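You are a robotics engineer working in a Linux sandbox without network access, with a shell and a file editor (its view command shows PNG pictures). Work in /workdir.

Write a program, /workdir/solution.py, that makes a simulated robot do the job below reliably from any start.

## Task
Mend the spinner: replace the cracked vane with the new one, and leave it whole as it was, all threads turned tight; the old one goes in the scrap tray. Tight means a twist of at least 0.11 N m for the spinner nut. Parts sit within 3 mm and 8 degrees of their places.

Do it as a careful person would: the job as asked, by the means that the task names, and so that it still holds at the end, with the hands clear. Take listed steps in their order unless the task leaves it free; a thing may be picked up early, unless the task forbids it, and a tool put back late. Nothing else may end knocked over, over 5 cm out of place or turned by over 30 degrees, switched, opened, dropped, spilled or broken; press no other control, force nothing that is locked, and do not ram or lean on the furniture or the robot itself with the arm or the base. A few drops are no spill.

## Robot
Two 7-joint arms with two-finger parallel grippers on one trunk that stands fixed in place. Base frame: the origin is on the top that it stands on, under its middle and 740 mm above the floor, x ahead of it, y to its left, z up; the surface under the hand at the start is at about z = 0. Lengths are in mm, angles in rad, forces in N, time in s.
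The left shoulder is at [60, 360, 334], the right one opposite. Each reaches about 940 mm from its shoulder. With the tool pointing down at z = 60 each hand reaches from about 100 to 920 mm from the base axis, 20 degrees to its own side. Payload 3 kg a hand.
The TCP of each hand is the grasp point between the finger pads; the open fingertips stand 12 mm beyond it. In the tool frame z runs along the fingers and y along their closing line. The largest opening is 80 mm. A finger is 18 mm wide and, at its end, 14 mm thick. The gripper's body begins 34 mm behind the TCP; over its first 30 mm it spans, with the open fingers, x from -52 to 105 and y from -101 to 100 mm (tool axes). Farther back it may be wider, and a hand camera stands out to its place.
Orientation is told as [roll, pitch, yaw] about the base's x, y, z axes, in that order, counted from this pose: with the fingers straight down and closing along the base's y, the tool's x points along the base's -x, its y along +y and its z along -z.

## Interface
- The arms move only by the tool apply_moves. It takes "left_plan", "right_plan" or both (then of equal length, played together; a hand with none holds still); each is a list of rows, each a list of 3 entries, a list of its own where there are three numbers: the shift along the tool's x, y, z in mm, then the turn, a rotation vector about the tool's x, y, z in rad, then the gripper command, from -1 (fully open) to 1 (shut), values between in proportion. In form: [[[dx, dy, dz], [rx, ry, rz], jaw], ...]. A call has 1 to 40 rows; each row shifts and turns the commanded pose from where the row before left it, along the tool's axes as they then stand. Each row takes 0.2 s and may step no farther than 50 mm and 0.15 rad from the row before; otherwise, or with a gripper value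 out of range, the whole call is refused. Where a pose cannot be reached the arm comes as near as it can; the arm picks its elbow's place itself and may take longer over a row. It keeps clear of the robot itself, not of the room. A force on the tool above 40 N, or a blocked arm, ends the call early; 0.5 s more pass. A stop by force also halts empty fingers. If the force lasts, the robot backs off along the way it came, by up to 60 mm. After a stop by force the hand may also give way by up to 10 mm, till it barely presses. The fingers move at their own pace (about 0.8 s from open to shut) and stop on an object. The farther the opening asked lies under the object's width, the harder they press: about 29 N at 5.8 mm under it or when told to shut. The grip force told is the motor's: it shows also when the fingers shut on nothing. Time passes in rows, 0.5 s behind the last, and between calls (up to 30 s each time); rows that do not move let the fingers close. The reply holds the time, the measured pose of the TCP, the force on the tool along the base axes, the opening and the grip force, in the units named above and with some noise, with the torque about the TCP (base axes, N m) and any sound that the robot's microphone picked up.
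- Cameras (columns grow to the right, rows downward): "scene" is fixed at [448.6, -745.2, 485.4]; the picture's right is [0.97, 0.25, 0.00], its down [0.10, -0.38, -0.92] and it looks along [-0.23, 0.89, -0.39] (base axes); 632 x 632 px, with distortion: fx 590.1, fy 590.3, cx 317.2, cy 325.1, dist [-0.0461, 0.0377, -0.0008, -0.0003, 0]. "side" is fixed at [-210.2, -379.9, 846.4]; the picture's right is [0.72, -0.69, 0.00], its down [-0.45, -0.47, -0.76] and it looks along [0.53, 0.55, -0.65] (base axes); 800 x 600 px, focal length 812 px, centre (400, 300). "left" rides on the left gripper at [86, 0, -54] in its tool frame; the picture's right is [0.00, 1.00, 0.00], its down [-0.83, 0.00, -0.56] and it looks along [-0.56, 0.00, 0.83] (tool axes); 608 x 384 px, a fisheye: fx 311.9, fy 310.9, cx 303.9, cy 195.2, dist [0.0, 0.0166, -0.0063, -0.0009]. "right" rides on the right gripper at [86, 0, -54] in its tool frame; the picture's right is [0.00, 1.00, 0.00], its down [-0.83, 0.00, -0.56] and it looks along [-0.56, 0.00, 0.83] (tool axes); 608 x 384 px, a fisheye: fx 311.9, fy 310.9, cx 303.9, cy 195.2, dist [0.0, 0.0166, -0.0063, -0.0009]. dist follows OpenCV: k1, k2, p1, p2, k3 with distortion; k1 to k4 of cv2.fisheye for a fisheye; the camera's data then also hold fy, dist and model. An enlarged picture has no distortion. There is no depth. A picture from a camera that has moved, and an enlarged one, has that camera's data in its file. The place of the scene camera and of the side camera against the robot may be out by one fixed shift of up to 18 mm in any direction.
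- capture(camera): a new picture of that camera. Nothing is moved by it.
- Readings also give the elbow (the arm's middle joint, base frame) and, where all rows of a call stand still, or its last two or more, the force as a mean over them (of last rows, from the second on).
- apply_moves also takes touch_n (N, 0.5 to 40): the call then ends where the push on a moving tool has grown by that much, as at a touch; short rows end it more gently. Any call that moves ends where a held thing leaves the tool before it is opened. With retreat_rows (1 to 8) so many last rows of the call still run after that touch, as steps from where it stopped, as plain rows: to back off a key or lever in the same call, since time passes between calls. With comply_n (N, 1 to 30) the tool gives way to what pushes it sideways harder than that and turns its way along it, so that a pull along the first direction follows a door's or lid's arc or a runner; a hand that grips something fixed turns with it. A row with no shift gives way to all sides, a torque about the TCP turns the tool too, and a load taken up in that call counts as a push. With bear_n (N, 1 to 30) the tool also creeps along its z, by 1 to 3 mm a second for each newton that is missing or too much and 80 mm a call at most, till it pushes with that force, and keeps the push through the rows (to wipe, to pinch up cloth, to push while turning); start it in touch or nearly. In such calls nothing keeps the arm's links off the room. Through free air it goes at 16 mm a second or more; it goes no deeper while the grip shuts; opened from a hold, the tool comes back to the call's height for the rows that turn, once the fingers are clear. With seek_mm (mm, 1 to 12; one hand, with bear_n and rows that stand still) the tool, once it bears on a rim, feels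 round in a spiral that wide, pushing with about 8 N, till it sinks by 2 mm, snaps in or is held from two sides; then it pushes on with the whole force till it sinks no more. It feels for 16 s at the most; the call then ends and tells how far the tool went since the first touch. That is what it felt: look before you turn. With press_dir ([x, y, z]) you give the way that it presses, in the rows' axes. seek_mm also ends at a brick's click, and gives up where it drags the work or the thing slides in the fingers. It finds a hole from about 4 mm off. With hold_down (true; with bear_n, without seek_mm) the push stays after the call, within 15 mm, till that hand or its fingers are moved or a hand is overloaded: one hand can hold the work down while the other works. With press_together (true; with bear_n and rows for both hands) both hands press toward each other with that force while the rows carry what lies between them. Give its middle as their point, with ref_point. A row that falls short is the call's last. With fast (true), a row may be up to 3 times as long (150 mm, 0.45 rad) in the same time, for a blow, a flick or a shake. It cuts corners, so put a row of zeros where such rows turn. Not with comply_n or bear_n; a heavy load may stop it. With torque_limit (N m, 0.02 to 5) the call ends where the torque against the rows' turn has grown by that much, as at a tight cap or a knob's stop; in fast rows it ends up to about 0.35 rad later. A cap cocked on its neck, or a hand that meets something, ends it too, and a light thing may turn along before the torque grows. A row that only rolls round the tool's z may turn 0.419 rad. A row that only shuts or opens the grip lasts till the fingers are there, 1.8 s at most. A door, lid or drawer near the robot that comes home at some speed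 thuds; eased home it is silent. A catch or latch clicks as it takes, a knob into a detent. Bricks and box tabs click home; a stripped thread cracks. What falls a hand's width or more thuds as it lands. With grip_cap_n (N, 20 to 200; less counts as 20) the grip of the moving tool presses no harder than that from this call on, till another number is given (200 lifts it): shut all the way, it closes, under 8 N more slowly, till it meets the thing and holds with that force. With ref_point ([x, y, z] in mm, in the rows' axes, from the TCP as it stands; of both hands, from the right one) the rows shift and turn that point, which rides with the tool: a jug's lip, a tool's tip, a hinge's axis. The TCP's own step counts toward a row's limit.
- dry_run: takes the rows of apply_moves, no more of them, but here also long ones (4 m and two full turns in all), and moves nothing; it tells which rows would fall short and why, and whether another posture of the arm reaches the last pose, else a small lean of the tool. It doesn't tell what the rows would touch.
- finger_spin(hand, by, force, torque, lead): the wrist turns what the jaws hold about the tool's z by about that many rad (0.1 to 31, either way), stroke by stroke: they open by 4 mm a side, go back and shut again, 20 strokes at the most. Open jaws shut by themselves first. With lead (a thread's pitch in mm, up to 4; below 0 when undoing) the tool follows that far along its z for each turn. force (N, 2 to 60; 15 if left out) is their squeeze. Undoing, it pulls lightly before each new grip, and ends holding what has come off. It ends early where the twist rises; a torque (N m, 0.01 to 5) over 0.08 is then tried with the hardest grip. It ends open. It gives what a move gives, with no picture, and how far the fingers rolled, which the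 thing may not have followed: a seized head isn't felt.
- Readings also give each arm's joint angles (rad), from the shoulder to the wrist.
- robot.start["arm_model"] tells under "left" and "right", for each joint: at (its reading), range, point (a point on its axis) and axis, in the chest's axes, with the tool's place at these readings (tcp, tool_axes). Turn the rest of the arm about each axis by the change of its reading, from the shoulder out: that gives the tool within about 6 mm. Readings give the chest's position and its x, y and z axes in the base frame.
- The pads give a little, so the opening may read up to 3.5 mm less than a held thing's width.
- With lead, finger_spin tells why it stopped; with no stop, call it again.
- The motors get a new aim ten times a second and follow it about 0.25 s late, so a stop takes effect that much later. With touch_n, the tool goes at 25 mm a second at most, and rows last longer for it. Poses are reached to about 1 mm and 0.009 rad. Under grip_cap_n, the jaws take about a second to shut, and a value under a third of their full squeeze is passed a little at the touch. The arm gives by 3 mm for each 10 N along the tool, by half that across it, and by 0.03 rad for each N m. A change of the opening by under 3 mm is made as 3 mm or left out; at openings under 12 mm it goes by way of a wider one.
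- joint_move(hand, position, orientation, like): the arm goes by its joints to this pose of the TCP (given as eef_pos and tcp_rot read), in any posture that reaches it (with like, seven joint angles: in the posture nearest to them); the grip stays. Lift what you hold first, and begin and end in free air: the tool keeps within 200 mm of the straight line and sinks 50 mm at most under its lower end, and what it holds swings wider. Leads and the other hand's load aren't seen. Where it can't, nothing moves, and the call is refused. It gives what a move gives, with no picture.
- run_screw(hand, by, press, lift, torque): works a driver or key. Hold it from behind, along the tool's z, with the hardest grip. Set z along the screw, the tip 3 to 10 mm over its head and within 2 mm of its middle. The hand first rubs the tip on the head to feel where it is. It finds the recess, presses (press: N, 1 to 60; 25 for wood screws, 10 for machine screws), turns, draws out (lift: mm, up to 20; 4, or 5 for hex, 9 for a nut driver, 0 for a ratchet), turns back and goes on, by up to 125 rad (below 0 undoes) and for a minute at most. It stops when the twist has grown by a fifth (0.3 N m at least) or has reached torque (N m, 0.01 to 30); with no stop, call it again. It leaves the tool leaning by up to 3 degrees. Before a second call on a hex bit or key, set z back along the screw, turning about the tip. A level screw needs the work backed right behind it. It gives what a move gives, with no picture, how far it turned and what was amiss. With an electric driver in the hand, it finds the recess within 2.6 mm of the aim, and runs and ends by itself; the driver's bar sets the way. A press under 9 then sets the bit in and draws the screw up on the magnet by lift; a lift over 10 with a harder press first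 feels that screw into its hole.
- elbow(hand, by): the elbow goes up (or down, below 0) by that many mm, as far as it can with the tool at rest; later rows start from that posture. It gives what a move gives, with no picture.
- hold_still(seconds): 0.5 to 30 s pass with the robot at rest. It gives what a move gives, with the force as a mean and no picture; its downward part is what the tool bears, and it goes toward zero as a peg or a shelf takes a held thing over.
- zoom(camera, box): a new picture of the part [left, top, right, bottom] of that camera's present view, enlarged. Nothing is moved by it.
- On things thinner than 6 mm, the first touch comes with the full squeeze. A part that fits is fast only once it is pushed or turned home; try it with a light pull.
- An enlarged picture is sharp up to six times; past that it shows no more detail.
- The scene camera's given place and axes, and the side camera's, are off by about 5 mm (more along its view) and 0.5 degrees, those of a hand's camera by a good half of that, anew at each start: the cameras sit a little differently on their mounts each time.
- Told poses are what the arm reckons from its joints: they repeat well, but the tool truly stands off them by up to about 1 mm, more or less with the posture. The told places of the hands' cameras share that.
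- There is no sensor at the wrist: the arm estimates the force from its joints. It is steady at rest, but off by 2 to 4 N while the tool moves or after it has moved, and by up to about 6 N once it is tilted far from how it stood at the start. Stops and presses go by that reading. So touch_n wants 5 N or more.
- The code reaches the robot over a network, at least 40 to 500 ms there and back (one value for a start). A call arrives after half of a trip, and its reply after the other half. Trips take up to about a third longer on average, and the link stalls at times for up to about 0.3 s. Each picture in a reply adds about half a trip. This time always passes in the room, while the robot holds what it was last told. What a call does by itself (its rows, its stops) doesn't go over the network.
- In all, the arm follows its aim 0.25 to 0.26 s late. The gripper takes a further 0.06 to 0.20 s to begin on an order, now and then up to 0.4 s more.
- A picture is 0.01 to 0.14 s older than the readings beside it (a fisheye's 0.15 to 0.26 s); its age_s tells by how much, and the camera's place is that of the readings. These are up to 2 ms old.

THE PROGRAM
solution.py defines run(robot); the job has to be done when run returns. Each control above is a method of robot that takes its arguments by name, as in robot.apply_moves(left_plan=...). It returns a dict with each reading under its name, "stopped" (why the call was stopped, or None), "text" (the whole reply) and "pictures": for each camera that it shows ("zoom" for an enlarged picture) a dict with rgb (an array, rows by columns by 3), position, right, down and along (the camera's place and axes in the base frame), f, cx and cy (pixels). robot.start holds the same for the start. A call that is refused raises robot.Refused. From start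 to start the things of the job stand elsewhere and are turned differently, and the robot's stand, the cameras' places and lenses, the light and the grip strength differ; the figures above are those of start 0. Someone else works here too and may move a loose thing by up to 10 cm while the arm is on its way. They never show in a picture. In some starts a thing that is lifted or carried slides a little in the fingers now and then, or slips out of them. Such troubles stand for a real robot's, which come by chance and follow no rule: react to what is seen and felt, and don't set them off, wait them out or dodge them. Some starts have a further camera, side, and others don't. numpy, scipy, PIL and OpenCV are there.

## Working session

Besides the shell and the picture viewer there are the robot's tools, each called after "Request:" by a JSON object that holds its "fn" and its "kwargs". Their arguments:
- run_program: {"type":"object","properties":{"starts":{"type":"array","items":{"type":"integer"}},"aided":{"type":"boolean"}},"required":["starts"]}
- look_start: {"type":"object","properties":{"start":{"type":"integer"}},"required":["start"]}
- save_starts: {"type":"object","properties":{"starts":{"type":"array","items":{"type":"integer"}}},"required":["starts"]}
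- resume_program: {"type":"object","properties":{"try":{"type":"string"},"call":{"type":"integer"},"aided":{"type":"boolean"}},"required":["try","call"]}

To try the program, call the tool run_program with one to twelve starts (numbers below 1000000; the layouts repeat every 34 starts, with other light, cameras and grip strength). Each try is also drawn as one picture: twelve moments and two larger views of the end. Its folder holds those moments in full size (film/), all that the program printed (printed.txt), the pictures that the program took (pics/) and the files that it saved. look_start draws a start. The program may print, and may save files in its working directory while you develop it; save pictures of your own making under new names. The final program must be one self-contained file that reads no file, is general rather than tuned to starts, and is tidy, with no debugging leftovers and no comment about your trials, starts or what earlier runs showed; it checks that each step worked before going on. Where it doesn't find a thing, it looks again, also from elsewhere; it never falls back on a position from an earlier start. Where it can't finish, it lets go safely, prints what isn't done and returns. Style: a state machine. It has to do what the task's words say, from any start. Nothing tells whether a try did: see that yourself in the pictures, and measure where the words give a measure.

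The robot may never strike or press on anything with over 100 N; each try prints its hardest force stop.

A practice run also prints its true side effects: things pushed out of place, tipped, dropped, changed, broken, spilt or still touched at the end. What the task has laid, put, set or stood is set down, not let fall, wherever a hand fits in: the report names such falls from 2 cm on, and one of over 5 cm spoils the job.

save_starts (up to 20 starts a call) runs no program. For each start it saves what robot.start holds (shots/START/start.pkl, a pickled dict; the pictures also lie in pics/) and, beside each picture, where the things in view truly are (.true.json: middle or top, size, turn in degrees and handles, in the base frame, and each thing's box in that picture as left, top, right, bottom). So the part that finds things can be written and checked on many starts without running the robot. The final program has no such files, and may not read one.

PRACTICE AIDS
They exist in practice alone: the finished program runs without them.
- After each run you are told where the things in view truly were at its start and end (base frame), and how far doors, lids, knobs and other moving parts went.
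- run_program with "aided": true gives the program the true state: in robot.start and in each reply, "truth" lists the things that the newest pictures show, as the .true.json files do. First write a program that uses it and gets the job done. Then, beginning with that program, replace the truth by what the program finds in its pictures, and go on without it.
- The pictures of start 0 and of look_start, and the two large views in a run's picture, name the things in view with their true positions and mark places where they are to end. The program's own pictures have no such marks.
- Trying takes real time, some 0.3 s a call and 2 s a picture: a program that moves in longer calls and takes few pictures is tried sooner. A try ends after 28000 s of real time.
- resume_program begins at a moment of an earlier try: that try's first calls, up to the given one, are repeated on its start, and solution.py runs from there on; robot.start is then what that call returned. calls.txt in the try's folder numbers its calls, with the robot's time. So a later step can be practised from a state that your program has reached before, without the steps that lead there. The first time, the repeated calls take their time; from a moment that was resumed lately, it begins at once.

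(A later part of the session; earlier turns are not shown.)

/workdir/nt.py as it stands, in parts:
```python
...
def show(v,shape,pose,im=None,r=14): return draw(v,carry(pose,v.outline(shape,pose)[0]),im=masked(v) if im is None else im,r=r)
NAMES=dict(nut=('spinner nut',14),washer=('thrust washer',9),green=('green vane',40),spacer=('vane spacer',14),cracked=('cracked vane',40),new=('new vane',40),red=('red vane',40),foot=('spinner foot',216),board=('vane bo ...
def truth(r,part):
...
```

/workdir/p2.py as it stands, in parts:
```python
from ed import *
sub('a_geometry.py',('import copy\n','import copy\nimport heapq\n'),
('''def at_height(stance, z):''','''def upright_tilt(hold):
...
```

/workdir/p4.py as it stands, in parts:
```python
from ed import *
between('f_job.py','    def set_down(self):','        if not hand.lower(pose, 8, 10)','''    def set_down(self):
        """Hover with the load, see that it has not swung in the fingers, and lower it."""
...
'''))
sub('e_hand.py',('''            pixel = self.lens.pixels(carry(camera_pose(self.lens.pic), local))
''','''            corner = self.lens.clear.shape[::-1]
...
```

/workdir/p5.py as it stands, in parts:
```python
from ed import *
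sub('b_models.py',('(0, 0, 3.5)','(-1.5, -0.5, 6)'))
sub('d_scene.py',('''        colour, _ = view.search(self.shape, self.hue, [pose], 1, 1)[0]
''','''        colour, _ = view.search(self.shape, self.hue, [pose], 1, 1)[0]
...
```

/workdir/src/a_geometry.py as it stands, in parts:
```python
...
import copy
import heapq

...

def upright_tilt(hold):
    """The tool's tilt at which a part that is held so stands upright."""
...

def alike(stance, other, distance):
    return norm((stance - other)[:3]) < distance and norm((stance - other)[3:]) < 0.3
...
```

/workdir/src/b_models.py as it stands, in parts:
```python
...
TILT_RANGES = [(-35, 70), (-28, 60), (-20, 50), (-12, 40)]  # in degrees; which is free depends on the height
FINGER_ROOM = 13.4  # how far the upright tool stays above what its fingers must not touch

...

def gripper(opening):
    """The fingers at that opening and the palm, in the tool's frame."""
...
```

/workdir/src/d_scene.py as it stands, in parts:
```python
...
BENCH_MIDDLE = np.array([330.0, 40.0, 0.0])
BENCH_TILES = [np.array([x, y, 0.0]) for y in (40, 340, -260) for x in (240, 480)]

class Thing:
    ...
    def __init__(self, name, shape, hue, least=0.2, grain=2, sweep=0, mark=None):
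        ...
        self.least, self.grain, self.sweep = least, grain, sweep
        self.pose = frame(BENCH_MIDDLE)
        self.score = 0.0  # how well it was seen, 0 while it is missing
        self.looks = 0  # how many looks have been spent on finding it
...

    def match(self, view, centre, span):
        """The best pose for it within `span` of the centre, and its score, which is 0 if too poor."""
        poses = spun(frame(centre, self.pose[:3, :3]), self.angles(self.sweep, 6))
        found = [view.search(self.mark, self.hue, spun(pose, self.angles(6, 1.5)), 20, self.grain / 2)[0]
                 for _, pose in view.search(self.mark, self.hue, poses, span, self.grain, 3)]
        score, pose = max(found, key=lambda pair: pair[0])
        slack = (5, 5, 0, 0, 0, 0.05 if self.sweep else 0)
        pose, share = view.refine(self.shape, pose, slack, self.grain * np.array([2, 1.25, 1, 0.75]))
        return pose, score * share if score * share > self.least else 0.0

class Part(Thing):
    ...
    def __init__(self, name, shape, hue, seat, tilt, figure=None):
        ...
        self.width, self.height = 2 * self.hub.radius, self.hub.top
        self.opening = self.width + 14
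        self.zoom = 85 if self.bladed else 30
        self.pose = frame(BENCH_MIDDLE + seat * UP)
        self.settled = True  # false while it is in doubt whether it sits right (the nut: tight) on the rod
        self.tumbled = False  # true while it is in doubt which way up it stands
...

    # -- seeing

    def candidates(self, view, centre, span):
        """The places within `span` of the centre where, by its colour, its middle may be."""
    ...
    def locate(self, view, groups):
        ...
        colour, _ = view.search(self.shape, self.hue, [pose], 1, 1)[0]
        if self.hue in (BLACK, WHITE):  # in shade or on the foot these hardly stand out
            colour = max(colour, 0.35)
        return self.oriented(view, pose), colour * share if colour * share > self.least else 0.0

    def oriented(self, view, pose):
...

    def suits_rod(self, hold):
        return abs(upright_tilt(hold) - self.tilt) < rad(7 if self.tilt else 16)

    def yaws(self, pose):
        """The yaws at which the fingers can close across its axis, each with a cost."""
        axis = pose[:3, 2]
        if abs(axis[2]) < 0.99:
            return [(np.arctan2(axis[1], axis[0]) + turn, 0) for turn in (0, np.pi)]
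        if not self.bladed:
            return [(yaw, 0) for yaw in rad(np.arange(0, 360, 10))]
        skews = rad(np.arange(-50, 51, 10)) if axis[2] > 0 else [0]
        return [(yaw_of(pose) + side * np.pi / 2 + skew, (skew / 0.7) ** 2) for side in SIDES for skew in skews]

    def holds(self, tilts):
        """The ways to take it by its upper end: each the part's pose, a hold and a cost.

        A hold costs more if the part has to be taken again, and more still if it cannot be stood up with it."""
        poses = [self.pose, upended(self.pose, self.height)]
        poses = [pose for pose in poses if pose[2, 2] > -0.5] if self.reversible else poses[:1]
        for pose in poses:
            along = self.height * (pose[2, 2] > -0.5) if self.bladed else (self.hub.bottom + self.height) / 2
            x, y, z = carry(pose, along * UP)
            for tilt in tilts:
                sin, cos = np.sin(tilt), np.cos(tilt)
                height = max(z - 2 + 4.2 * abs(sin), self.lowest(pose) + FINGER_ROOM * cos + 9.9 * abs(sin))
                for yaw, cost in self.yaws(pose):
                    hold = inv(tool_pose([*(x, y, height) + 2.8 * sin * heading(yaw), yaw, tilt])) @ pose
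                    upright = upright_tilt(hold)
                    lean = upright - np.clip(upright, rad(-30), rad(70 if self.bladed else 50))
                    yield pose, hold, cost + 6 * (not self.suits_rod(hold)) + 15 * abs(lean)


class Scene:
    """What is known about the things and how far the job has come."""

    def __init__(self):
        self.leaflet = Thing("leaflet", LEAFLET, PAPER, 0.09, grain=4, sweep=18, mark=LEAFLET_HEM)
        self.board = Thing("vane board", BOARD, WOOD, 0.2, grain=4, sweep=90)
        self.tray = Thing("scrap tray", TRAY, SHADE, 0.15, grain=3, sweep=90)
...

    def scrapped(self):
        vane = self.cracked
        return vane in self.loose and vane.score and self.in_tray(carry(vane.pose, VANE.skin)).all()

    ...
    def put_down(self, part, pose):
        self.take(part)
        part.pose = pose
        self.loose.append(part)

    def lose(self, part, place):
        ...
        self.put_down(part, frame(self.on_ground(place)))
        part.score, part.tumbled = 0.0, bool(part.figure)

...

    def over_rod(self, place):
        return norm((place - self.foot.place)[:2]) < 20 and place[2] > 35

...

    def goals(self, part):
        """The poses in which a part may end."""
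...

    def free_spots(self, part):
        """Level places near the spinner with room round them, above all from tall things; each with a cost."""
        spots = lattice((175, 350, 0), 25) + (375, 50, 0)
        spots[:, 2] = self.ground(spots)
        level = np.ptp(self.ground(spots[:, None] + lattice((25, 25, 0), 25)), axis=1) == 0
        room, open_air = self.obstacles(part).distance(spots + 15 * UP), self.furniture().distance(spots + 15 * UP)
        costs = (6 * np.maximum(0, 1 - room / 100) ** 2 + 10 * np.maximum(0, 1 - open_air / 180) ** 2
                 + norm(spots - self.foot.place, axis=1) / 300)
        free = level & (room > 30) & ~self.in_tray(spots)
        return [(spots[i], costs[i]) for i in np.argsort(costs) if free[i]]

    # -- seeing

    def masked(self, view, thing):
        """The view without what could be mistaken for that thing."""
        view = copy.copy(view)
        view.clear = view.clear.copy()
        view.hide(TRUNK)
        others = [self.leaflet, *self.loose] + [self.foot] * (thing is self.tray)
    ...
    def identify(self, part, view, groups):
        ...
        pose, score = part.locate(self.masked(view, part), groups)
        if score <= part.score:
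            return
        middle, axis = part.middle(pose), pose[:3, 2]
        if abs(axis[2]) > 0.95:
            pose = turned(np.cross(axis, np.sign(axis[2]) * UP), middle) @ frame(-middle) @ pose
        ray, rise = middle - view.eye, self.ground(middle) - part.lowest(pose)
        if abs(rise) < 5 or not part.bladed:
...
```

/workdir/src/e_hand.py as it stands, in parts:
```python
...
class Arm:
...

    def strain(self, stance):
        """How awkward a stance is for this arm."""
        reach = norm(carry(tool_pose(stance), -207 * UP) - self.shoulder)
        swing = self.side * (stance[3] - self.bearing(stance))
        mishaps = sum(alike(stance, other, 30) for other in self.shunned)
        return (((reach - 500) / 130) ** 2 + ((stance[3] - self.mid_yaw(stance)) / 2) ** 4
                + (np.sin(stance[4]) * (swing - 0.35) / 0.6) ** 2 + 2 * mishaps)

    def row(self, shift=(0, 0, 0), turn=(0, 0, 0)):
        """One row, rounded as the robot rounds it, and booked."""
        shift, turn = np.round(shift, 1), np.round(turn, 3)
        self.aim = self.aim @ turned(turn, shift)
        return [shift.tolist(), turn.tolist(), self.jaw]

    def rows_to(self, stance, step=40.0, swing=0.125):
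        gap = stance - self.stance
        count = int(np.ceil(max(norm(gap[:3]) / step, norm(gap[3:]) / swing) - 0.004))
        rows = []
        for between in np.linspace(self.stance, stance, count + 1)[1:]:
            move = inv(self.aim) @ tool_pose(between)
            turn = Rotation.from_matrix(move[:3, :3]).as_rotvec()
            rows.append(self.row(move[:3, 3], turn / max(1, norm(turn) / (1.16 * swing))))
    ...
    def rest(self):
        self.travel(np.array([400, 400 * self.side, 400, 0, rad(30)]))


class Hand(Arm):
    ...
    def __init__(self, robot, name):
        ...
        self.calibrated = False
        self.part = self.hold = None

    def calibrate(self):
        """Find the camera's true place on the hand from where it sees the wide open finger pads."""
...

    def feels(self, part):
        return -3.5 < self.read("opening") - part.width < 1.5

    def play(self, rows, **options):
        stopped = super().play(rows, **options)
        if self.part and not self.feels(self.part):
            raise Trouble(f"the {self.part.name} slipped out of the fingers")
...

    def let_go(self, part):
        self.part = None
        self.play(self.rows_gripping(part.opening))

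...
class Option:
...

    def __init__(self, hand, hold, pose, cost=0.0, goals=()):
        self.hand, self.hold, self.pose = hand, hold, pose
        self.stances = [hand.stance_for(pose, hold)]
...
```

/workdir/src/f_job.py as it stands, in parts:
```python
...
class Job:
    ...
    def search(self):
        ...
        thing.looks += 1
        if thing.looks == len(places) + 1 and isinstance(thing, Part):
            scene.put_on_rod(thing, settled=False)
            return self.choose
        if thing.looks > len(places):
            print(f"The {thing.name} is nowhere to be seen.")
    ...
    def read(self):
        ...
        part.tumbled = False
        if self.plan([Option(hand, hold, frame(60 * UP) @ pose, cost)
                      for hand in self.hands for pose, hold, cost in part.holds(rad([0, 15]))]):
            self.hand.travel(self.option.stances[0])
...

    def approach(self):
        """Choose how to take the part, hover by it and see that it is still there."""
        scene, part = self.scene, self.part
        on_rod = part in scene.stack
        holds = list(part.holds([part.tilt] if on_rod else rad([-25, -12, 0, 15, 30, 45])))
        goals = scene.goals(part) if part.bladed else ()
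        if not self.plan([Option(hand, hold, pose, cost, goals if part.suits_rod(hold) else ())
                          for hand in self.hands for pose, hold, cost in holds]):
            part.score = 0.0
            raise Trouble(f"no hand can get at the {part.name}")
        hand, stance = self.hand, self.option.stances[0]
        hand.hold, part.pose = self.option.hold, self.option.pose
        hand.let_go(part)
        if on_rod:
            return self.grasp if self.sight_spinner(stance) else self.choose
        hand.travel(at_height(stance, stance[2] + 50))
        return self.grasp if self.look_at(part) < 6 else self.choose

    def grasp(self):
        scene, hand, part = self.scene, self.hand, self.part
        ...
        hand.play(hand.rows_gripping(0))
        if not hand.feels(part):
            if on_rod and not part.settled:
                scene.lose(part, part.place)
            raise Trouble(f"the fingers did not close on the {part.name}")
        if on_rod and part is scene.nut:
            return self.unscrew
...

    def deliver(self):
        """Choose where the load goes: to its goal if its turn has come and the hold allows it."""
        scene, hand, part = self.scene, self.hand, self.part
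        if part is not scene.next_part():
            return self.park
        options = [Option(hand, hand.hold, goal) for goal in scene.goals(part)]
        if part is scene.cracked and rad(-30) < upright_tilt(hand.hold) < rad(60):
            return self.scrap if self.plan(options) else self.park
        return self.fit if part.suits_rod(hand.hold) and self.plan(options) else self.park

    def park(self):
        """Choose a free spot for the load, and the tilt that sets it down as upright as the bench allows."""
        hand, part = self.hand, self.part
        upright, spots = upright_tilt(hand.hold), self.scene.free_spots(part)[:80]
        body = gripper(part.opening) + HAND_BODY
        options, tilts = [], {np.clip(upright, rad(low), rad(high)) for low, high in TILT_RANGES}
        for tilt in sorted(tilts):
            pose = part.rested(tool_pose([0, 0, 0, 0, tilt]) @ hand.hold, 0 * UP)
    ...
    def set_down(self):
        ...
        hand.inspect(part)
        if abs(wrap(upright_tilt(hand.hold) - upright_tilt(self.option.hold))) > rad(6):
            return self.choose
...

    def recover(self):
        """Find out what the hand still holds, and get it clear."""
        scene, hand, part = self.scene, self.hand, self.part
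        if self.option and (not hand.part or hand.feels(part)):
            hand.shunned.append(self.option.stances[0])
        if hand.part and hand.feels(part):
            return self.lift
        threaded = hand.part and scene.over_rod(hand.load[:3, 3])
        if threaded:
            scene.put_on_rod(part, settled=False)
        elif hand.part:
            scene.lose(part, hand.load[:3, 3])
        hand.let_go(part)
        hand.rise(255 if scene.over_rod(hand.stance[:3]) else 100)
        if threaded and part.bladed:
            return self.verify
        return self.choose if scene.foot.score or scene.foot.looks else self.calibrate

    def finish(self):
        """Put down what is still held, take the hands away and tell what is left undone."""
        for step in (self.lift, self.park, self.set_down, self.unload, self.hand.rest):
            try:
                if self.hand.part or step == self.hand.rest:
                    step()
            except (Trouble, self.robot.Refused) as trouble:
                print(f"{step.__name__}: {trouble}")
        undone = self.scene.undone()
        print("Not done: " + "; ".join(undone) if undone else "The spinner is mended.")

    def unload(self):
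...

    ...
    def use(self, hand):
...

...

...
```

```bash
cd /workdir && cat > n23.py <<'E'
from nt import *
import re,sys
for f in sorted(glob.glob(f'runs/{sys.argv[1]}_start*/log.txt')):
    st=''; bad={'l':0,'r':0}; prev={}
    for l in open(f):
        if l.startswith('=='): st=l.split()[1]
        m=re.match(r"#(\d+) \S+ (\w) (\[.*?\]) (\[.*?\]) F.* q (\[.*?\])",l)
        if not m: continue
        h=m[2]; p,e,q=[np.array(eval(m[i])) for i in(3,4,5)]; s=1 if h=='l' else -1
        O=carry(tool_pose([*p,e[2],e[1]]),-207*UP); S=np.array([60,360*s,334]); b=np.arctan2(p[1]-S[1],p[0]-S[0])
        info=f"{p.round().astype(int).tolist()} t{np.degrees(e[1]):.0f} turn{np.degrees(wrap(e[2]-b+s*np.pi/4)):.0f} d{norm((O-S)[:2]):.0f}"
        now=abs(q[2])>1.5 or abs(q[4])>1.4
        if now and not bad[h]: print(f[5:17],m[1],st,h,prev.get(h),'->',info,q.tolist())
        bad[h]=now; prev[h]=info
E
python3 n23.py '01[456]'
```

```text
015_start15/ 200 park r [381, -259, 361] t15 turn-63 d388 -> [426, -376, 80] t-15 turn-63 d315 [-0.5, 0.2, 0.3, 2.7, -1.7, 0.1, 1.7]
015_start16/ 212 park r [425, -299, 90] t65 turn-60 d553 -> [474, -300, 90] t-25 turn-53 d332 [-2.3, -0.3, 2.4, 2.8, -0.4, -0.4, 0.6]
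015_start17/ 189 park r [380, -260, 360] t15 turn-62 d386 -> [450, -301, 80] t-15 turn67 d417 [1.8, -0.7, -1.9, 2.6, -0.9, 0.6, -1.5]
015_start17/ 230 park r [425, -375, 90] t50 turn-48 d524 -> [475, -376, 90] t-25 turn-43 d328 [1.5, 0.7, -1.2, 2.7, 2.0, 0.5, -1.5]
015_start20/ 190 park r [350, -350, 90] t60 turn-53 d468 -> [401, -350, 90] t-25 turn-47 d254 [-1.4, -0.5, 1.8, 2.8, 2.2, 0.3, -1.6]
015_start23/ 144 park r [400, -400, 399] t30 turn-38 d445 -> [340, 75, 80] t-15 turn-62 d466 [-1.4, -0.5, 2.6, 2.4, 0.8, 0.1, -0.3]
016_start16/ 167 approach r [400, -400, 400] t30 turn-38 d446 -> [401, 37, 66] t-25 turn-80 d454 [0.1, 0.6, 0.8, 2.3, -1.7, 0.5, 2.0]
016_start18/ 129 approach r [399, -400, 401] t30 turn-38 d444 -> [207, -149, 65] t0 turn-55 d258 [-0.1, -1.3, 1.8, 3.0, 1.8, 1.3, -0.7]
016_start18/ 139 approach l [400, 400, 400] t30 turn38 d446 -> [196, -144, 65] t-0 turn160 d522 [-0.9, -0.6, 2.3, 2.2, 0.8, 0.6, 1.4]
016_start18/ 156 approach r [400, -400, 400] t30 turn-38 d445 -> [202, -146, 67] t0 turn-56 d257 [-0.1, -1.4, 1.8, 3.0, 1.8, 1.3, -0.7]
016_start18/ 166 approach l [400, 400, 400] t30 turn38 d445 -> [198, -145, 66] t-0 turn160 d524 [-1.0, -0.6, 2.3, 2.2, 0.8, 0.6, 1.4]
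016_start18/ 183 approach r [400, -400, 400] t30 turn-38 d445 -> [203, -145, 68] t0 turn-54 d259 [-0.1, -1.4, 1.8, 3.0, 1.8, 1.3, -0.8]
016_start18/ 193 approach l [400, 400, 400] t30 turn38 d445 -> [198, -145, 66] t0 turn159 d523 [-1.0, -0.6, 2.3, 2.2, 0.8, 0.6, 1.4]
016_start18/ 202 approach l [398, 400, 400] t30 turn38 d444 -> [192, -146, 71] t0 turn156 d523 [-1.0, -0.6, 2.3, 2.3, 0.8, 0.6, 1.4]
016_start18/ 213 approach l [400, 400, 400] t30 turn38 d445 -> [201, -146, 64] t0 turn163 d525 [-1.0, -0.6, 2.3, 2.2, 0.8, 0.6, 1.5]
016_start19/ 279 grasp l [227, -53, 65] t-12 turn93 d417 -> [227, -52, 15] t-12 turn93 d417 [0.6, 0.5, 0.5, 2.4, -1.5, 0.4, 2.0]
016_start20/ 275 read l [399, 400, 400] t30 turn39 d446 -> [334, 310, 82] t-0 turn-5 d279 [-1.0, -0.8, 1.6, 3.0, 1.4, 0.8, -1.8]
016_start22/ 384 fit r [207, 109, 235] t-0 turn3 d491 -> [207, 109, 206] t0 turn3 d492 [-0.4, -0.2, 1.7, 2.4, 0.3, 0.8, -1.1]
016_start22/ 406 fit r [206, 110, 223] t0 turn2 d493 -> [206, 110, 220] t0 turn2 d493 [-0.3, -0.2, 1.6, 2.4, 0.2, 0.8, -1.0]
016_start22/ 411 screw r [207, 108, 220] t-0 turn-143 d491 -> [207, 110, 218] t0 turn-144 d492 [-0.3, -0.7, 1.6, 2.3, 0.8, 1.0, 1.1]
016_start22/ 417 screw r [207, 110, 215] t0 turn-143 d492 -> [207, 110, 215] t-0 turn29 d492 [-0.3, 0.5, 1.6, 2.4, -0.7, 0.9, -0.8]
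016_start22/ 420 tighten r [206, 110, 214] t0 turn-75 d492 -> [206, 110, 214] t0 turn69 d492 [-0.3, 0.6, 1.6, 2.4, -0.7, 0.9, -1.5]
016_start22/ 426 tighten r [207, 110, 214] t0 turn39 d492 -> [206, 110, 255] t0 turn38 d493 [-0.4, 0.5, 1.7, 2.3, -0.6, 1.0, -1.1]
```

```bash
cd /workdir && cat ed.py && cat > p6.py <<'E'
from ed import *
A,B,D,H,J=['src/'+n for n in('a_geometry.py','b_models.py','d_scene.py','e_hand.py','f_job.py')]
sub(A,('''def alike(stance''','''def lean(hold, tilt):
    """How far a part that is held so is from upright at that tilt of the tool."""
    return np.arccos(np.clip(hold[0, 2] * np.sin(tilt) - hold[2, 2] * np.cos(tilt), -1, 1))


def alike(stance'''))
sub(B,('''FINGER_ROOM =''','''PLAY = 10.0  # how much wider than a part the fingers open
FINGER_ROOM ='''),
('''def gripper(opening):''','''@functools.lru_cache(64)
def gripper(opening):'''))
sub(A,('import heapq','import functools\nimport heapq'))
sub(D,('for y in (40, 340, -260) for','for y in (40, 340, -260, -520) for'),
('''    def match(self''','''    def rating(self, pose, colour, share):
        """The score of a sighting, 0 if too poor; less is asked of one that bears out the booked place."""
        expected = colour > 0.15 and norm(pose[:3, 3] - self.place) < 12
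        score = share * max(colour, self.faintest)
        return score if score > self.least * (0.6 if expected else 1) else 0.0

    def match(self'''),
('''        """The best pose for it within `span` of the centre, and its score, which is 0 if too poor."""''','''        """The best pose for it within `span` of the centre, and its score."""'''),
('''        score, pose = max(found, key''','''        colour, pose = max(found, key'''),
('return pose, score * share if score * share > self.least else 0.0','return pose, self.rating(pose, colour, share)'),
('''        self.pose = frame(BENCH_MIDDLE)
''','''        self.faintest = 0.0  # the colour score that it is granted in any case
        self.pose = frame(BENCH_MIDDLE)
'''),
('''        self.opening = self.width + 14
''','''        self.faintest = 0.35 * (hue in (BLACK, WHITE))  # in shade or on the foot these hardly stand out
'''),
('''  # false while it is in doubt whether it sits right (the nut: tight) on the rod''','''  # false after a fall, and while it is in doubt whether it sits right (the nut: tight)'''),
(''', and its score, which is 0 if too poor."""
        if self.bladed:''',''', and its score."""
        if self.bladed:'''),
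('''        if self.hue in (BLACK, WHITE):  # in shade or on the foot these hardly stand out
            colour = max(colour, 0.35)
        return self.oriented(view, pose), colour * share if colour * share > self.least else 0.0
''','''        pose = self.oriented(view, pose)
        return pose, self.rating(pose, colour, share)
'''),
('''        return vane in self.loose and vane.score and self.in_tray''','''        return vane in self.loose and vane.settled and vane.score and self.in_tray'''),
('''        part.pose = pose
        self.loose.append(part)''','''        part.pose, part.settled = pose, True
        self.loose.append(part)'''),
('part.score, part.tumbled = 0.0, bool(part.figure)','part.score, part.settled, part.tumbled = 0.0, False, bool(part.figure)'),
('''    def over_rod(self, place):
        return norm((place - self.foot.place)[:2]) < 20 and''','''    def over_rod(self, place, within=20):
        return norm((place - self.foot.place)[:2]) < within and'''),
('''        if score <= part.score:
            return
        middle, axis = part.middle(pose), pose[:3, 2]
''','''        middle, axis = part.middle(pose), pose[:3, 2]
        if score <= part.score or any(other.hue == part.hue for other in self.neighbours(part, middle, 25)):
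            return
'''),
('''    def goals(self, part):''','''    def neighbours(self, part, place, within):
        """The other loose parts that lie so near to that place, the nearest first."""
        gaps = {other: norm(other.middle() - place) for other in self.loose if other is not part and other.score}
        return sorted((other for other in gaps if gaps[other] < within), key=gaps.get)

    def goals(self, part):'''))
between(D,'    def suits_rod','class Scene','''    def suits_rod(self, hold):
        return lean(hold, self.tilt) < rad(7 if self.tilt else 16)

    def pinches(self, pose):
        """The ways to close the fingers on it: each a point of its own, the tool's yaw, the width and a cost."""
        rise, bearing = pose[2, 2], np.arctan2(pose[1, 2], pose[0, 2])
        waist = (self.hub.bottom + self.height) / 2
        yaws = [(bearing, 0), (bearing + np.pi, 0)]
        if abs(rise) > 0.99 and self.bladed:
            skews = rad(np.arange(-50, 51, 10)) if rise > 0 else [0]
            yaws = [(yaw_of(pose) + side * np.pi / 2 + skew, (skew / 0.7) ** 2) for side in SIDES for skew in skews]
        elif abs(rise) > 0.99:
            yaws = [(yaw, 0) for yaw in rad(np.arange(0, 360, 10))]
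        ends = [(self.height, 0)] * int(rise > -0.5) + [(0, 24)] * int(rise < 0.5) if self.bladed else [(waist, 0)]
        found = [(z * UP, yaw, self.width, cost + extra) for z, extra in ends for yaw, cost in yaws]
        if abs(rise) < 0.25:
            spans = [(0, self.height)] + [(52 * side, 38) for side in SIDES if self.bladed]
            found += [((x, 0, self.height / 2), bearing + side * np.pi / 2, width, abs(x) / 10)
                      for x, width in spans for side in SIDES]
        return found

    def holds(self, tilts):
        """The ways to take it: each the part's pose, a hold, the width between the fingers and a cost.

        A hold costs more if the part has to be taken again, and more still if it cannot be stood up with it."""
        poses = [self.pose, upended(self.pose, self.height)]
        for pose in [pose for pose in poses if pose[2, 2] > -0.5] if self.reversible else poses[:1]:
            for point, yaw, width, cost in self.pinches(pose):
                x, y, z = carry(pose, point)
                for tilt in tilts:
                    sin, cos = np.sin(tilt), np.cos(tilt)
                    height = max(z - 2 + 4.2 * abs(sin), self.lowest(pose) + FINGER_ROOM * cos + 9.9 * abs(sin))
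                    hold = inv(tool_pose([*(x, y, height) + 2.8 * sin * heading(yaw), yaw, tilt])) @ pose
                    best = np.clip(upright_tilt(hold), rad(-30), rad(70 if self.bladed else 50))
                    yield pose, hold, width, cost + 6 * (not self.suits_rod(hold)) + 15 * lean(hold, best)


''')
between(D,'    def free_spots','    # -- seeing\n\n    def masked','''    def free_spots(self, part):
        """Level places with room round them, off the ways along which the other parts are carried; each with a cost."""
        spots = lattice((175, 400, 0), 25) + (375, 75, 0)
        spots[:, 2] = self.ground(spots)
        level = np.ptp(self.ground(spots[:, None] + lattice((25, 25, 0), 25)), axis=1) == 0
        room, open_air = self.obstacles(part).distance(spots + 15 * UP), self.furniture().distance(spots + 15 * UP)
        ways = (spots - self.foot.place)[:, :2]
        lengths = norm(ways, axis=1)
        costs = (6 * np.maximum(0, 1 - room / 100) ** 2 + 10 * np.maximum(0, 1 - open_air / 150) ** 2
                 + 20 * np.maximum(0, 1 - lengths / 200) ** 2 + lengths / 300)
        for other in (self.tray, *self.neighbours(part, self.foot.place, np.inf)):
            way = (other.place - self.foot.place)[:2]
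            apart = np.arccos(np.clip(ways @ way / (lengths * norm(way) + 1), -1, 1))
            costs += 2 * np.maximum(0, 1 - apart / 0.45)
        free = level & (room > 30) & ~self.in_tray(spots)
        return [(spots[i], costs[i]) for i in np.argsort(costs) if free[i]]

''')
between(H,'    def strain','    def row(','''    def strain(self, stance):
        """How awkward a stance is for this arm; endless where the arm would have to twist itself."""
        reach = wrist_place(stance) - self.shoulder
        turn, swing = stance[3] - self.mid_yaw(stance), self.side * (stance[3] - self.bearing(stance))
        if norm(reach[:2]) < 300 or abs(turn) > 2.45:
            return np.inf
        inward = max(0, -np.sin(stance[4]) * np.cos(swing))
        mishaps = sum(alike(stance, other, 30) for other in self.shunned)
        return (((norm(reach) - 500) / 130) ** 2 + (turn / 2) ** 4 + (inward / 0.25) ** 2
                + (np.sin(stance[4]) * (swing - 0.35) / 0.6) ** 2 + 2 * mishaps)

    def forearm(self, stance):
        """The room that the forearm's end takes up; it bulges toward the other arm."""
        wrist = wrist_place(stance)
        return Shape(Box((-190, 0), (60 * self.side, -135 * self.side), (-60, 60), turned(self.bearing(wrist) * UP, wrist)))

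    @property
    def twisted(self):
        return np.abs(self.read("joint angles")[[2, 4]]).max() > 1.4

''')
sub(H,('''        self.travel(np.array([400, 400 * self.side, 400, 0, rad(30)]))
''','''        """Go out of the way, and into a plain posture."""
        place = [400, 400 * self.side, 400]
        self.rise(340)
        try:
            self.adopt(self.robot.joint_move(hand=self.name, position=place, orientation=[0, 0.52, 0], like=REST_JOINTS))
        except self.robot.Refused:
            self.travel(np.r_[place, 0, 0.52])
'''),
('''        self.part = self.hold = None
''','''        self.part = self.hold = None
        self.width = 70.0  # of what the fingers hold or are about to hold
'''),
('''    def feels(self, part):
        return -3.5 < self.read("opening") - part.width < 1.5''','''    def feels(self):
        return -3.5 < self.read("opening") - self.width < 1.5'''),
('self.feels(self.part)','self.feels()'),
('''    def let_go(self, part):
        self.part = None
        self.play(self.rows_gripping(part.opening))''','''    def let_go(self):
        self.part = None
        self.play(self.rows_gripping(self.width + PLAY))'''),
('''cost=0.0, goals=()):
        self.hand, self.hold, self.pose = hand, hold, pose''','''cost=0.0, goals=(), width=None):
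        self.hand, self.hold, self.pose, self.width = hand, hold, pose, width or hand.width'''))
sub(A,('''def upright_tilt(''','''def wrist_place(stance):
    return stance[:3] + 207 * (np.sin(stance[4]) * heading(stance[3]) + np.cos(stance[4]) * UP)


def upright_tilt('''))
sub(B,('''PLAY =''','''REST_JOINTS = [0, -0.3, 0, 2.2, 0, 1.8, 0]
PLAY ='''))
sub(J,('''        if thing.looks == len(places) + 1 and isinstance(thing, Part):
            scene.put_on_rod(thing, settled=False)
            return self.choose
''',''),
('''        if self.plan([Option(hand, hold, frame(60 * UP) @ pose, cost)
                      for hand in self.hands for pose, hold, cost in part.holds(rad([0, 15]))]):''',
'''        if self.plan([Option(hand, hold, frame(60 * UP) @ pose, cost)
                      for pose, hold, _, cost in part.holds(rad([0, 15])) for hand in self.hands]):'''),
('''        if not hand.feels(part):
            if on_rod''','''        if not hand.feels():
            if on_rod'''),
('if on_rod and part is scene.nut:','if on_rod and part is scene.nut and part.place[2] < NUT_FREE:'),
('not hand.feels(nut)','not hand.feels()'),
('''        hand.let_go(part)
        scene.put_down''','''        hand.let_go()
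        scene.put_down'''),
('''        hand.let_go(part)
        scene.put_on_rod''','''        hand.let_go()
        scene.put_on_rod'''),
('''        if abs(wrap(upright_tilt(hand.hold) - upright_tilt(self.option.hold))) > rad(6):''','''        if Rotation.from_matrix((inv(hand.hold) @ self.option.hold)[:3, :3]).magnitude() > rad(8):'''),
('hand.let_go(self.part)','hand.let_go()'),
('''        if hand is not self.hand:
            self.hand.rest()
            self.hand = hand''','''        if hand is not self.hand or hand.twisted:
            self.hand.rest()
        self.hand = hand'''))
between(J,'    def approach','    def grasp','''    def approach(self):
        """Choose how to take the part, or else one that lies in the way; hover by it and see that it is there."""
        scene, wanted = self.scene, self.part
        on_rod = wanted in scene.stack
        for self.part in [wanted] + scene.neighbours(wanted, wanted.middle(), 0 if on_rod else 130):
            if self.plan(self.pickups(self.part)):
                break
        else:
            wanted.score, wanted.settled = 0.0, wanted.settled or not on_rod
            raise Trouble(f"no hand can get at the {wanted.name}")
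        hand, part, stance = self.hand, self.part, self.option.stances[0]
        hand.hold, hand.width, part.pose = self.option.hold, self.option.width, self.option.pose
        hand.let_go()
        if on_rod:
            return self.grasp if self.sight_spinner(stance) else self.choose
        hand.travel(at_height(stance, stance[2] + 50))
        return self.grasp if self.look_at(part) < 6 else self.choose

''')
between(J,'    def deliver','    def scrap','''    def deliver(self):
        """Choose where the load goes: to its goal if its turn has come and the hold allows it."""
        scene, hand, part = self.scene, self.hand, self.part
        if part is not scene.next_part():
            return self.park
        if part is scene.cracked:
            return self.scrap if self.plan(self.restings([(scene.on_ground(scene.tray.place), 0)])) else self.park
        options = [Option(hand, hand.hold, goal) for goal in scene.goals(part)]
        return self.fit if part.suits_rod(hand.hold) and self.plan(options) else self.park

    def park(self):
        """Choose a free spot for the load."""
        if not self.plan(self.restings(self.scene.free_spots(self.part)[:120])):
            raise Trouble(f"there is no room to put the {self.part.name} down")
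        return self.set_down

''')
between(J,'    def recover','    def unload','''    def recover(self):
        """Find out what the hand still holds, and get it clear."""
        scene, hand, part = self.scene, self.hand, self.part
        if self.option and (not hand.part or hand.feels()):
            hand.shunned.append(self.option.stances[0])
        if hand.part and hand.feels():
            return self.lift
        threaded = hand.part and scene.over_rod(hand.load[:3, 3], 60) and part.seat > scene.stack[-1].seat
        if threaded:
            scene.put_on_rod(part, settled=False)
        elif hand.part:
            scene.lose(part, hand.load[:3, 3])
        hand.let_go()
        hand.rise(255 if scene.over_rod(hand.stance[:3]) else 100)
        if threaded and part.bladed:
            return self.verify
        return self.choose if scene.foot.score or scene.foot.looks else self.calibrate

    def finish(self):
        """Put down what is still held, take the hands away and tell what is left undone."""
        for step in (self.lift, lambda: self.park()(), self.unload, self.hand.rest):
            try:
                if self.hand.part or step == self.hand.rest:
                    step()
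            except (Trouble, self.robot.Refused) as trouble:
                print(f"finish: {trouble}")
        undone = self.scene.undone()
        print("Not done: " + "; ".join(undone) if undone else "The spinner is mended.")

''')
between(J,'    def plan','    def look_at','''    def pickups(self, part):
        """The options for taking a part."""
        tilts = [part.tilt] if part in self.scene.stack else rad([-25, -12, 0, 15, 30, 45, 60])
        goals = self.scene.goals(part) if part.bladed else ()
        return [Option(hand, hold, pose, cost, goals if part.suits_rod(hold) else (), width)
                for pose, hold, width, cost in part.holds(tilts) for hand in self.hands]

    def restings(self, spots):
        """The options for setting the load down on one of these spots, as upright and as low as the bench allows."""
        hand, part, options = self.hand, self.part, []
        body = gripper(hand.width + PLAY) + HAND_BODY
        tilts = {np.clip(upright_tilt(hand.hold), rad(low), rad(high)) for low, high in TILT_RANGES}
        if min(lean(hand.hold, tilt) for tilt in tilts) > 0.1:
            tilts |= {0.0, hand.tilt}
        for tilt in sorted(tilts):
            pose = part.rested(tool_pose([0, 0, 0, 0, tilt]) @ hand.hold, 0 * UP)
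            if carry(pose @ inv(hand.hold), body.skin)[:, 2].min() > 0.5:
                extra = 15 * lean(hand.hold, tilt) + 0.3 * max(0, part.middle(pose)[2] - part.height / 2)
                options += [Option(hand, hand.hold, frame(spot) @ turn @ pose, cost + extra)
                            for turn in turns(0 * UP, UP, np.arange(0, 360, 20)) for spot, cost in spots]
        return options

    def room(self, option, obstacles):
        """The least gap between the obstacles and the arm with its load, in that option's first stance."""
        hand, stance = option.hand, option.stances[0]
        body = (gripper(option.width + PLAY) + HAND_BODY).at(tool_pose(stance))
        if (body.skin[:, 2] < self.scene.ground(body.skin)).any():
            return 0.0
        if hand.part:
            body += hand.part.shape.at(tool_pose(stance) @ hand.hold)
        return (body + hand.forearm(stance)).gap(obstacles)

    def plan(self, options):
        """Settle on the cheapest option that leaves the arm room and is within reach; tells if there is one."""
        scene, self.option, failed = self.scene, None, []
        obstacles = [scene.obstacles(self.part, at_rod) for at_rod in (False, True)]
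        queue = sorted((option.cost, i, False) for i, option in enumerate(options) if option.cost < np.inf)[:1500]
        while queue and len(failed) < 40:
            cost, i, has_room = heapq.heappop(queue)
            option = options[i]
            if not has_room:
                gap = self.room(option, obstacles[int(scene.over_rod(option.pose[:3, 3]))])
                if gap > 2:
                    heapq.heappush(queue, (cost + 4 * max(0, 1 - gap / 25) ** 2, i, True))
            elif not any(option.hand is other.hand and alike(option.stances[0], other.stances[0], 60) for other in failed):
                self.use(option.hand)
                if option.hand.reaches(option.stances):
                    self.option = option
                    return True
                failed.append(option)
        return False

''')
E
python3 p6.py && grep -n "opening\b" src/f_job.py src/e_hand.py src/d_scene.py | cut -c1-140; sed -n 1,30p n18.py
```

```text
def sub(p,*pairs):
    p='/workdir/src/'+p; s=open(p).read()
    for a,b in pairs:
        assert s.count(a)==1,(p,a,s.count(a))
        s=s.replace(a,b)
    open(p,'w').write(s)
def between(p,a,b,new):
    p='/workdir/src/'+p; s=open(p).read(); i=s.index(a); j=s.index(b,i) if b else len(s)
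    open(p,'w').write(s[:i]+new+s[j:])
from nt import *
import sys,re
KEY={'nut':'nut','washer':'washer','green vane':'green','spacer':'spacer','cracked vane':'cracked','new vane':'new','red vane':'red'}
def scene_at(r):
    sc=Scene(); sc.stack=[]; sc.loose=[]
    for k in('leaflet','board','tray','foot'):
        if NAMES[k][0] in r['truth']: o=getattr(sc,k); o.pose=truth(r,k); o.pose[2,3]=0; o.score=1
    for k in('red','cracked','new','spacer','green','washer','nut'):
        if NAMES[k][0] not in r['truth']: continue
        p=getattr(sc,k); p.pose=truth(r,k); p.score=1; p.t=r['truth'][NAMES[k][0]]
        if sc.over_rod(p.place) and abs(p.place[2]-p.seat)<7: sc.stack.append(p)
        elif -5<p.place[2]<15: sc.loose.append(p)
    return sc
if __name__=='__main__':
  rng=np.random.default_rng(0); R={}
  for d in sorted(glob.glob('runs/014_start*'))[int(sys.argv[1])::2]:
    what={}; st=''
    for l in open(d+'/log.txt'):
        if l.startswith('=='): st=l.split()[1]
        m=re.match(r'\s+@(\d+) (locate|match) (.*?) (\[|none)',l)
        if m: what.setdefault(int(m[1]),[]).append((st,m[2],m[3]))
    S=Scene()
    for i,h,v,T in pics(d):
        for st,kind,name in what.get(i,[]):
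            if st=='survey':
                k={'leaflet':'leaflet','vane board':'board','spinner':'foot','scrap tray':'tray','new vane':'new'}[name]; o=getattr(S,k); tt=truth(T,k)
                if k=='new':
                    c=o.candidates(S.masked(v,o),S.on_ground(S.board.place),170); R.setdefault('survey new',[]).append([len(c),norm((c[0]-tt[:3,3])[:2]),0,0]); continue
                S.seek(o,v,BENCH_MIDDLE,400)
                R.setdefault('survey '+k,[]).append([o.score,*err(o.pose,tt)]); continueTraceback (most recent call last):
  File "/workdir/p6.py", line 3, in <module>
    sub(A,('''def alike(stance''','''def lean(hold, tilt):
    ~~~^^^^^^^^^^^^^^^^^^^^^^^^^^^^^^^^^^^^^^^^^^^^^^^^^^^
        """How far a part that is held so is from upright at that tilt of the tool."""
        ^^^^^^^^^^^^^^^^^^^^^^^^^^^^^^^^^^^^^^^^^^^^^^^^^^^^^^^^^^^^^^^^^^^^^^^^^^^^^^
    ...<2 lines>...
    
    
    def alike(stance'''))
    ^^^^^^^^^^^^^^^^^^^^^
  File "/workdir/ed.py", line 2, in sub
    p='/workdir/src/'+p; s=open(p).read()
                           ~~~~^^^
FileNotFoundError: [Errno 2] No such file or directory: '/workdir/src/src/a_geometry.py'
```

```bash
cd /workdir && sed -i "s#\['src/'+n for n#[n for n#" p6.py && python3 p6.py && ls shots | tr '\n' ' ' && cat > n24.py <<'E'
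from nt import *
from n18 import scene_at
import sys
class Mock:
    class Refused(Exception): pass
    def __init__(s,start): s.start=start
def job_for(n):
    start=pickle.load(open(f'shots/{n}/start.pkl','rb')); T={}
    for f in glob.glob(f'shots/{n}/pics/*.true.json'):
        for t in json.load(open(f))['things']:
            nm=t['name']
            if nm=='scrap': t=dict(t,centre=t['top'],tilt=0); nm='scrap tray'
            elif nm=='scrap tray': continue
            if nm=='vane spacer' and abs(t['centre'][2]-89)<2.5: continue
            T[nm]=t
    j=Job(Mock(start)); sc=j.scene=scene_at(dict(truth=T))
    sc.stack=[sc.red,sc.cracked,sc.spacer,sc.green,sc.washer,sc.nut]
    for p in sc.stack: p.pose=sc.foot.pose@frame(p.seat*UP)
    for h in j.hands: h.reaches=lambda s:True; h.rest=lambda:None
    return j
def fmt(o): return f"{o.hand.name[0]}{o.cost:.1f}"+str(np.round(o.stances[0]*[1,1,1,57.3,57.3]).astype(int).tolist()).replace(' ','')
def topview(sc,extra=()):
    im=np.full((380,520,3),255,np.uint8); px=lambda p:np.int32(np.c_[290-p[:,1]/2,370-p[:,0]/2])
    for sh,col in [(TRUNK,(200,200,200)),(LEAFLET.at(sc.leaflet.pose),(200,200,200)),(BOARD.at(sc.board.pose),(120,200,220)),(TRAY.at(sc.tray.pose),(90,90,90)),(FOOT.at(sc.foot.pose),(120,120,120)),(VANE.at(sc.foot.pose),(0,0,255))]+[(p.shape.at(p.pose),{BLUE:(255,0,0),GREEN:(0,160,0),BRASS:(0,180,220),BLACK:(0,0,0),WHITE:(255,0,255)}[p.hue]) for p in sc.loose]+list(extra):
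        for s in sh.solids: cv2.fillConvexPoly(im,cv2.convexHull(px(carry(s.pose,s.skin))),col)
    return im
if __name__=='__main__':
    ims=[]
    for n in sys.argv[1:]:
        j=job_for(n); sc=j.scene; out=[]; t0=time.time()
        for _ in range(11):
            p=j.part=sc.next_part()
            if p is None: break
            if p is sc.new: ims.append(label(topview(sc),n))
            if not j.plan(j.pickups(p)): out.append('NOPICK '+p.name); break
            h=j.hand; o=j.option; h.hold,h.width,p.pose,h.part=o.hold,o.width,o.pose,p; h.tilt=o.stances[0][4]; sc.take(p); s=p.name[:3]+' '+f"{h.name[0]}{o.cost:.1f}"
            st=j.deliver()
            if st==j.park: st=j.park()
            if st==j.fit: sc.put_on_rod(p,True); s+=f'>{j.option.cost:.1f}'
            else: sc.put_down(p,j.option.pose); s+='>'+fmt(j.option)[1:]
            h.part=None; out.append(s)
        print(n,f'{time.time()-t0:.0f}s',' '.join(out))
    sheet(ims,4,400)
E
rm -f my/s1.png; python3 n24.py 0 1 2 3 4 5 6 7 8 9 10 11
```

```text
0 1 10 11 12 13 14 15 16 17 18 19 2 20 21 22 23 3 4 5 6 7 8 9 Traceback (most recent call last):
  File "/workdir/n24.py", line 30, in <module>
    j=job_for(n); sc=j.scene; out=[]; t0=time.time()
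  File "/workdir/n24.py", line 10, in job_for
    for t in json.load(open(f))['things']:
             ^^^^
NameError: name 'json' is not defined. Did you forget to import 'json'?
```

```bash
cd /workdir && sed -i 's/^import sys$/import sys,json/' n24.py && python3 n24.py 0 1 2 3 4 5 6 7 8 9 10 11
```

```text
0 6s nut r0.1>2.1[550,-250,13,60,0] was r0.0>2.4[200,-50,13,140,0] gre l2.2>3.6[427,426,50,20,45] spa l0.2>6.3[202,426,25,20,45] cra r1.8>0.3[348,-152,45,40,45] new l3.2>2.4 spa l2.0>0.2 gre l1.8>0.6 was l0.2>1.0 nut r0.0>0.1
1 3s nut r0.0>3.0[300,0,22,60,0] was r0.0>4.2[525,-300,13,40,0] gre l1.1>1.4[327,174,41,-20,45] spa l0.5>3.8[402,401,16,20,45] cra l4.3>4.4[338,-181,45,-60,45] new l1.2>0.6 spa l0.1>0.5 gre l0.6>0.5 was r0.0>0.0 nut r0.1>0.1
2 6s nut r0.0>1.7[550,-275,13,40,0] was r0.0>4.2[450,-325,13,100,0] gre l0.6>3.3[427,426,50,20,45] spa l0.1>5.8[352,74,16,-40,45] cra r2.2>0.1[317,-175,45,20,45] new l0.9>0.3 spa l0.5>0.1 gre l0.6>0.2 was r0.2>0.2 nut r0.0>0.0
3 7s nut r0.1>1.3[225,200,13,80,0] was r0.1>1.4[525,-300,13,60,0] gre l0.6>2.8[427,401,41,20,45] spa l0.3>5.6[327,200,16,0,45] cra r2.0>0.3[301,-218,45,20,45] new l0.7>0.4 spa l0.6>0.3 gre l0.5>0.3 was r0.0>0.1 nut r0.5>0.1
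4 3s nut r0.1>2.2[550,-275,13,40,0] was r0.1>3.6[350,-25,22,100,0] gre l0.4>2.0[352,174,41,-20,45] spa l0.1>3.5[427,426,16,20,45] cra r2.7>0.1[346,-209,45,20,45] new l0.8>0.1 spa l0.2>0.1 gre l0.6>0.2 was r0.1>0.1 nut r0.0>0.1
5 3s nut r0.3>1.8[550,-275,13,60,0] was r0.3>4.2[475,-325,13,20,0] gre l0.5>2.6[302,175,41,0,45] spa l0.1>4.9[377,401,16,20,45] cra r2.1>1.0[308,-191,45,60,45] new l1.0>0.3 spa l0.1>0.1 gre l0.9>0.1 was r0.1>0.1 nut r0.0>0.3
6 4s nut r0.1>2.1[550,-300,13,60,0] was r0.1>3.5[375,-25,22,100,0] gre l0.8>2.7[427,401,41,20,45] spa l0.1>4.7[327,99,25,-20,45] cra r2.2>0.5[319,-211,45,40,45] new l1.1>0.5 spa l0.4>0.1 gre l0.7>0.3 was r0.1>0.1 nut r0.0>0.1
7 5s nut r0.0>1.9[550,-300,13,60,0] was r0.0>4.7[475,-325,13,20,0] gre l0.8>2.6[427,401,41,20,45] spa l0.1>5.1[227,425,16,0,45] cra r1.9>1.0[319,-191,45,60,45] new l1.1>0.6 spa l1.5>0.1 gre l0.7>0.3 was r0.1>0.1 nut r0.0>0.0
8 3s nut r0.0>1.1[325,0,13,100,0] was r0.0>2.9[350,75,13,100,0] gre l1.5>2.2[327,174,41,-40,45] spa l0.6>3.9[202,-26,16,-40,45] cra r3.0>1.2[320,-213,45,60,45] new l1.5>0.8 spa l0.5>0.6 gre l1.1>0.9 was r0.1>0.0 nut r0.1>0.3
9 4s nut r0.0>1.6[550,-300,13,60,0] was r0.0>4.3[475,-275,13,0,0] gre r2.6>4.3[277,-324,41,20,45] spa l0.1>2.6[227,250,16,0,45] cra r1.4>0.3[335,-169,45,40,45] new l3.2>2.2 spa l1.7>0.1 gre r2.4>1.3 was r0.1>0.2 nut r0.0>0.0
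10 4s nut r0.3>1.3[525,-275,13,60,0] was r0.3>1.4[200,200,13,120,0] gre l0.8>3.0[327,175,41,0,45] spa l0.4>5.2[427,426,25,20,45] cra r2.2>0.2[312,-205,45,20,45] new l0.9>0.4 spa l0.2>0.4 gre l0.6>0.5 was r0.5>0.3 nut r0.0>0.3
11 3s nut r0.3>1.8[525,-300,13,60,0] was r0.4>4.7[450,-325,13,100,0] gre r0.7>4.2[202,201,41,40,45] spa l0.1>3.3[327,199,16,-20,45] cra r0.5>0.2[295,-175,45,20,45] new l1.8>1.2 spa l0.1>0.1 gre r3.5>0.3 was r0.1>0.1 nut r0.0>0.3
```

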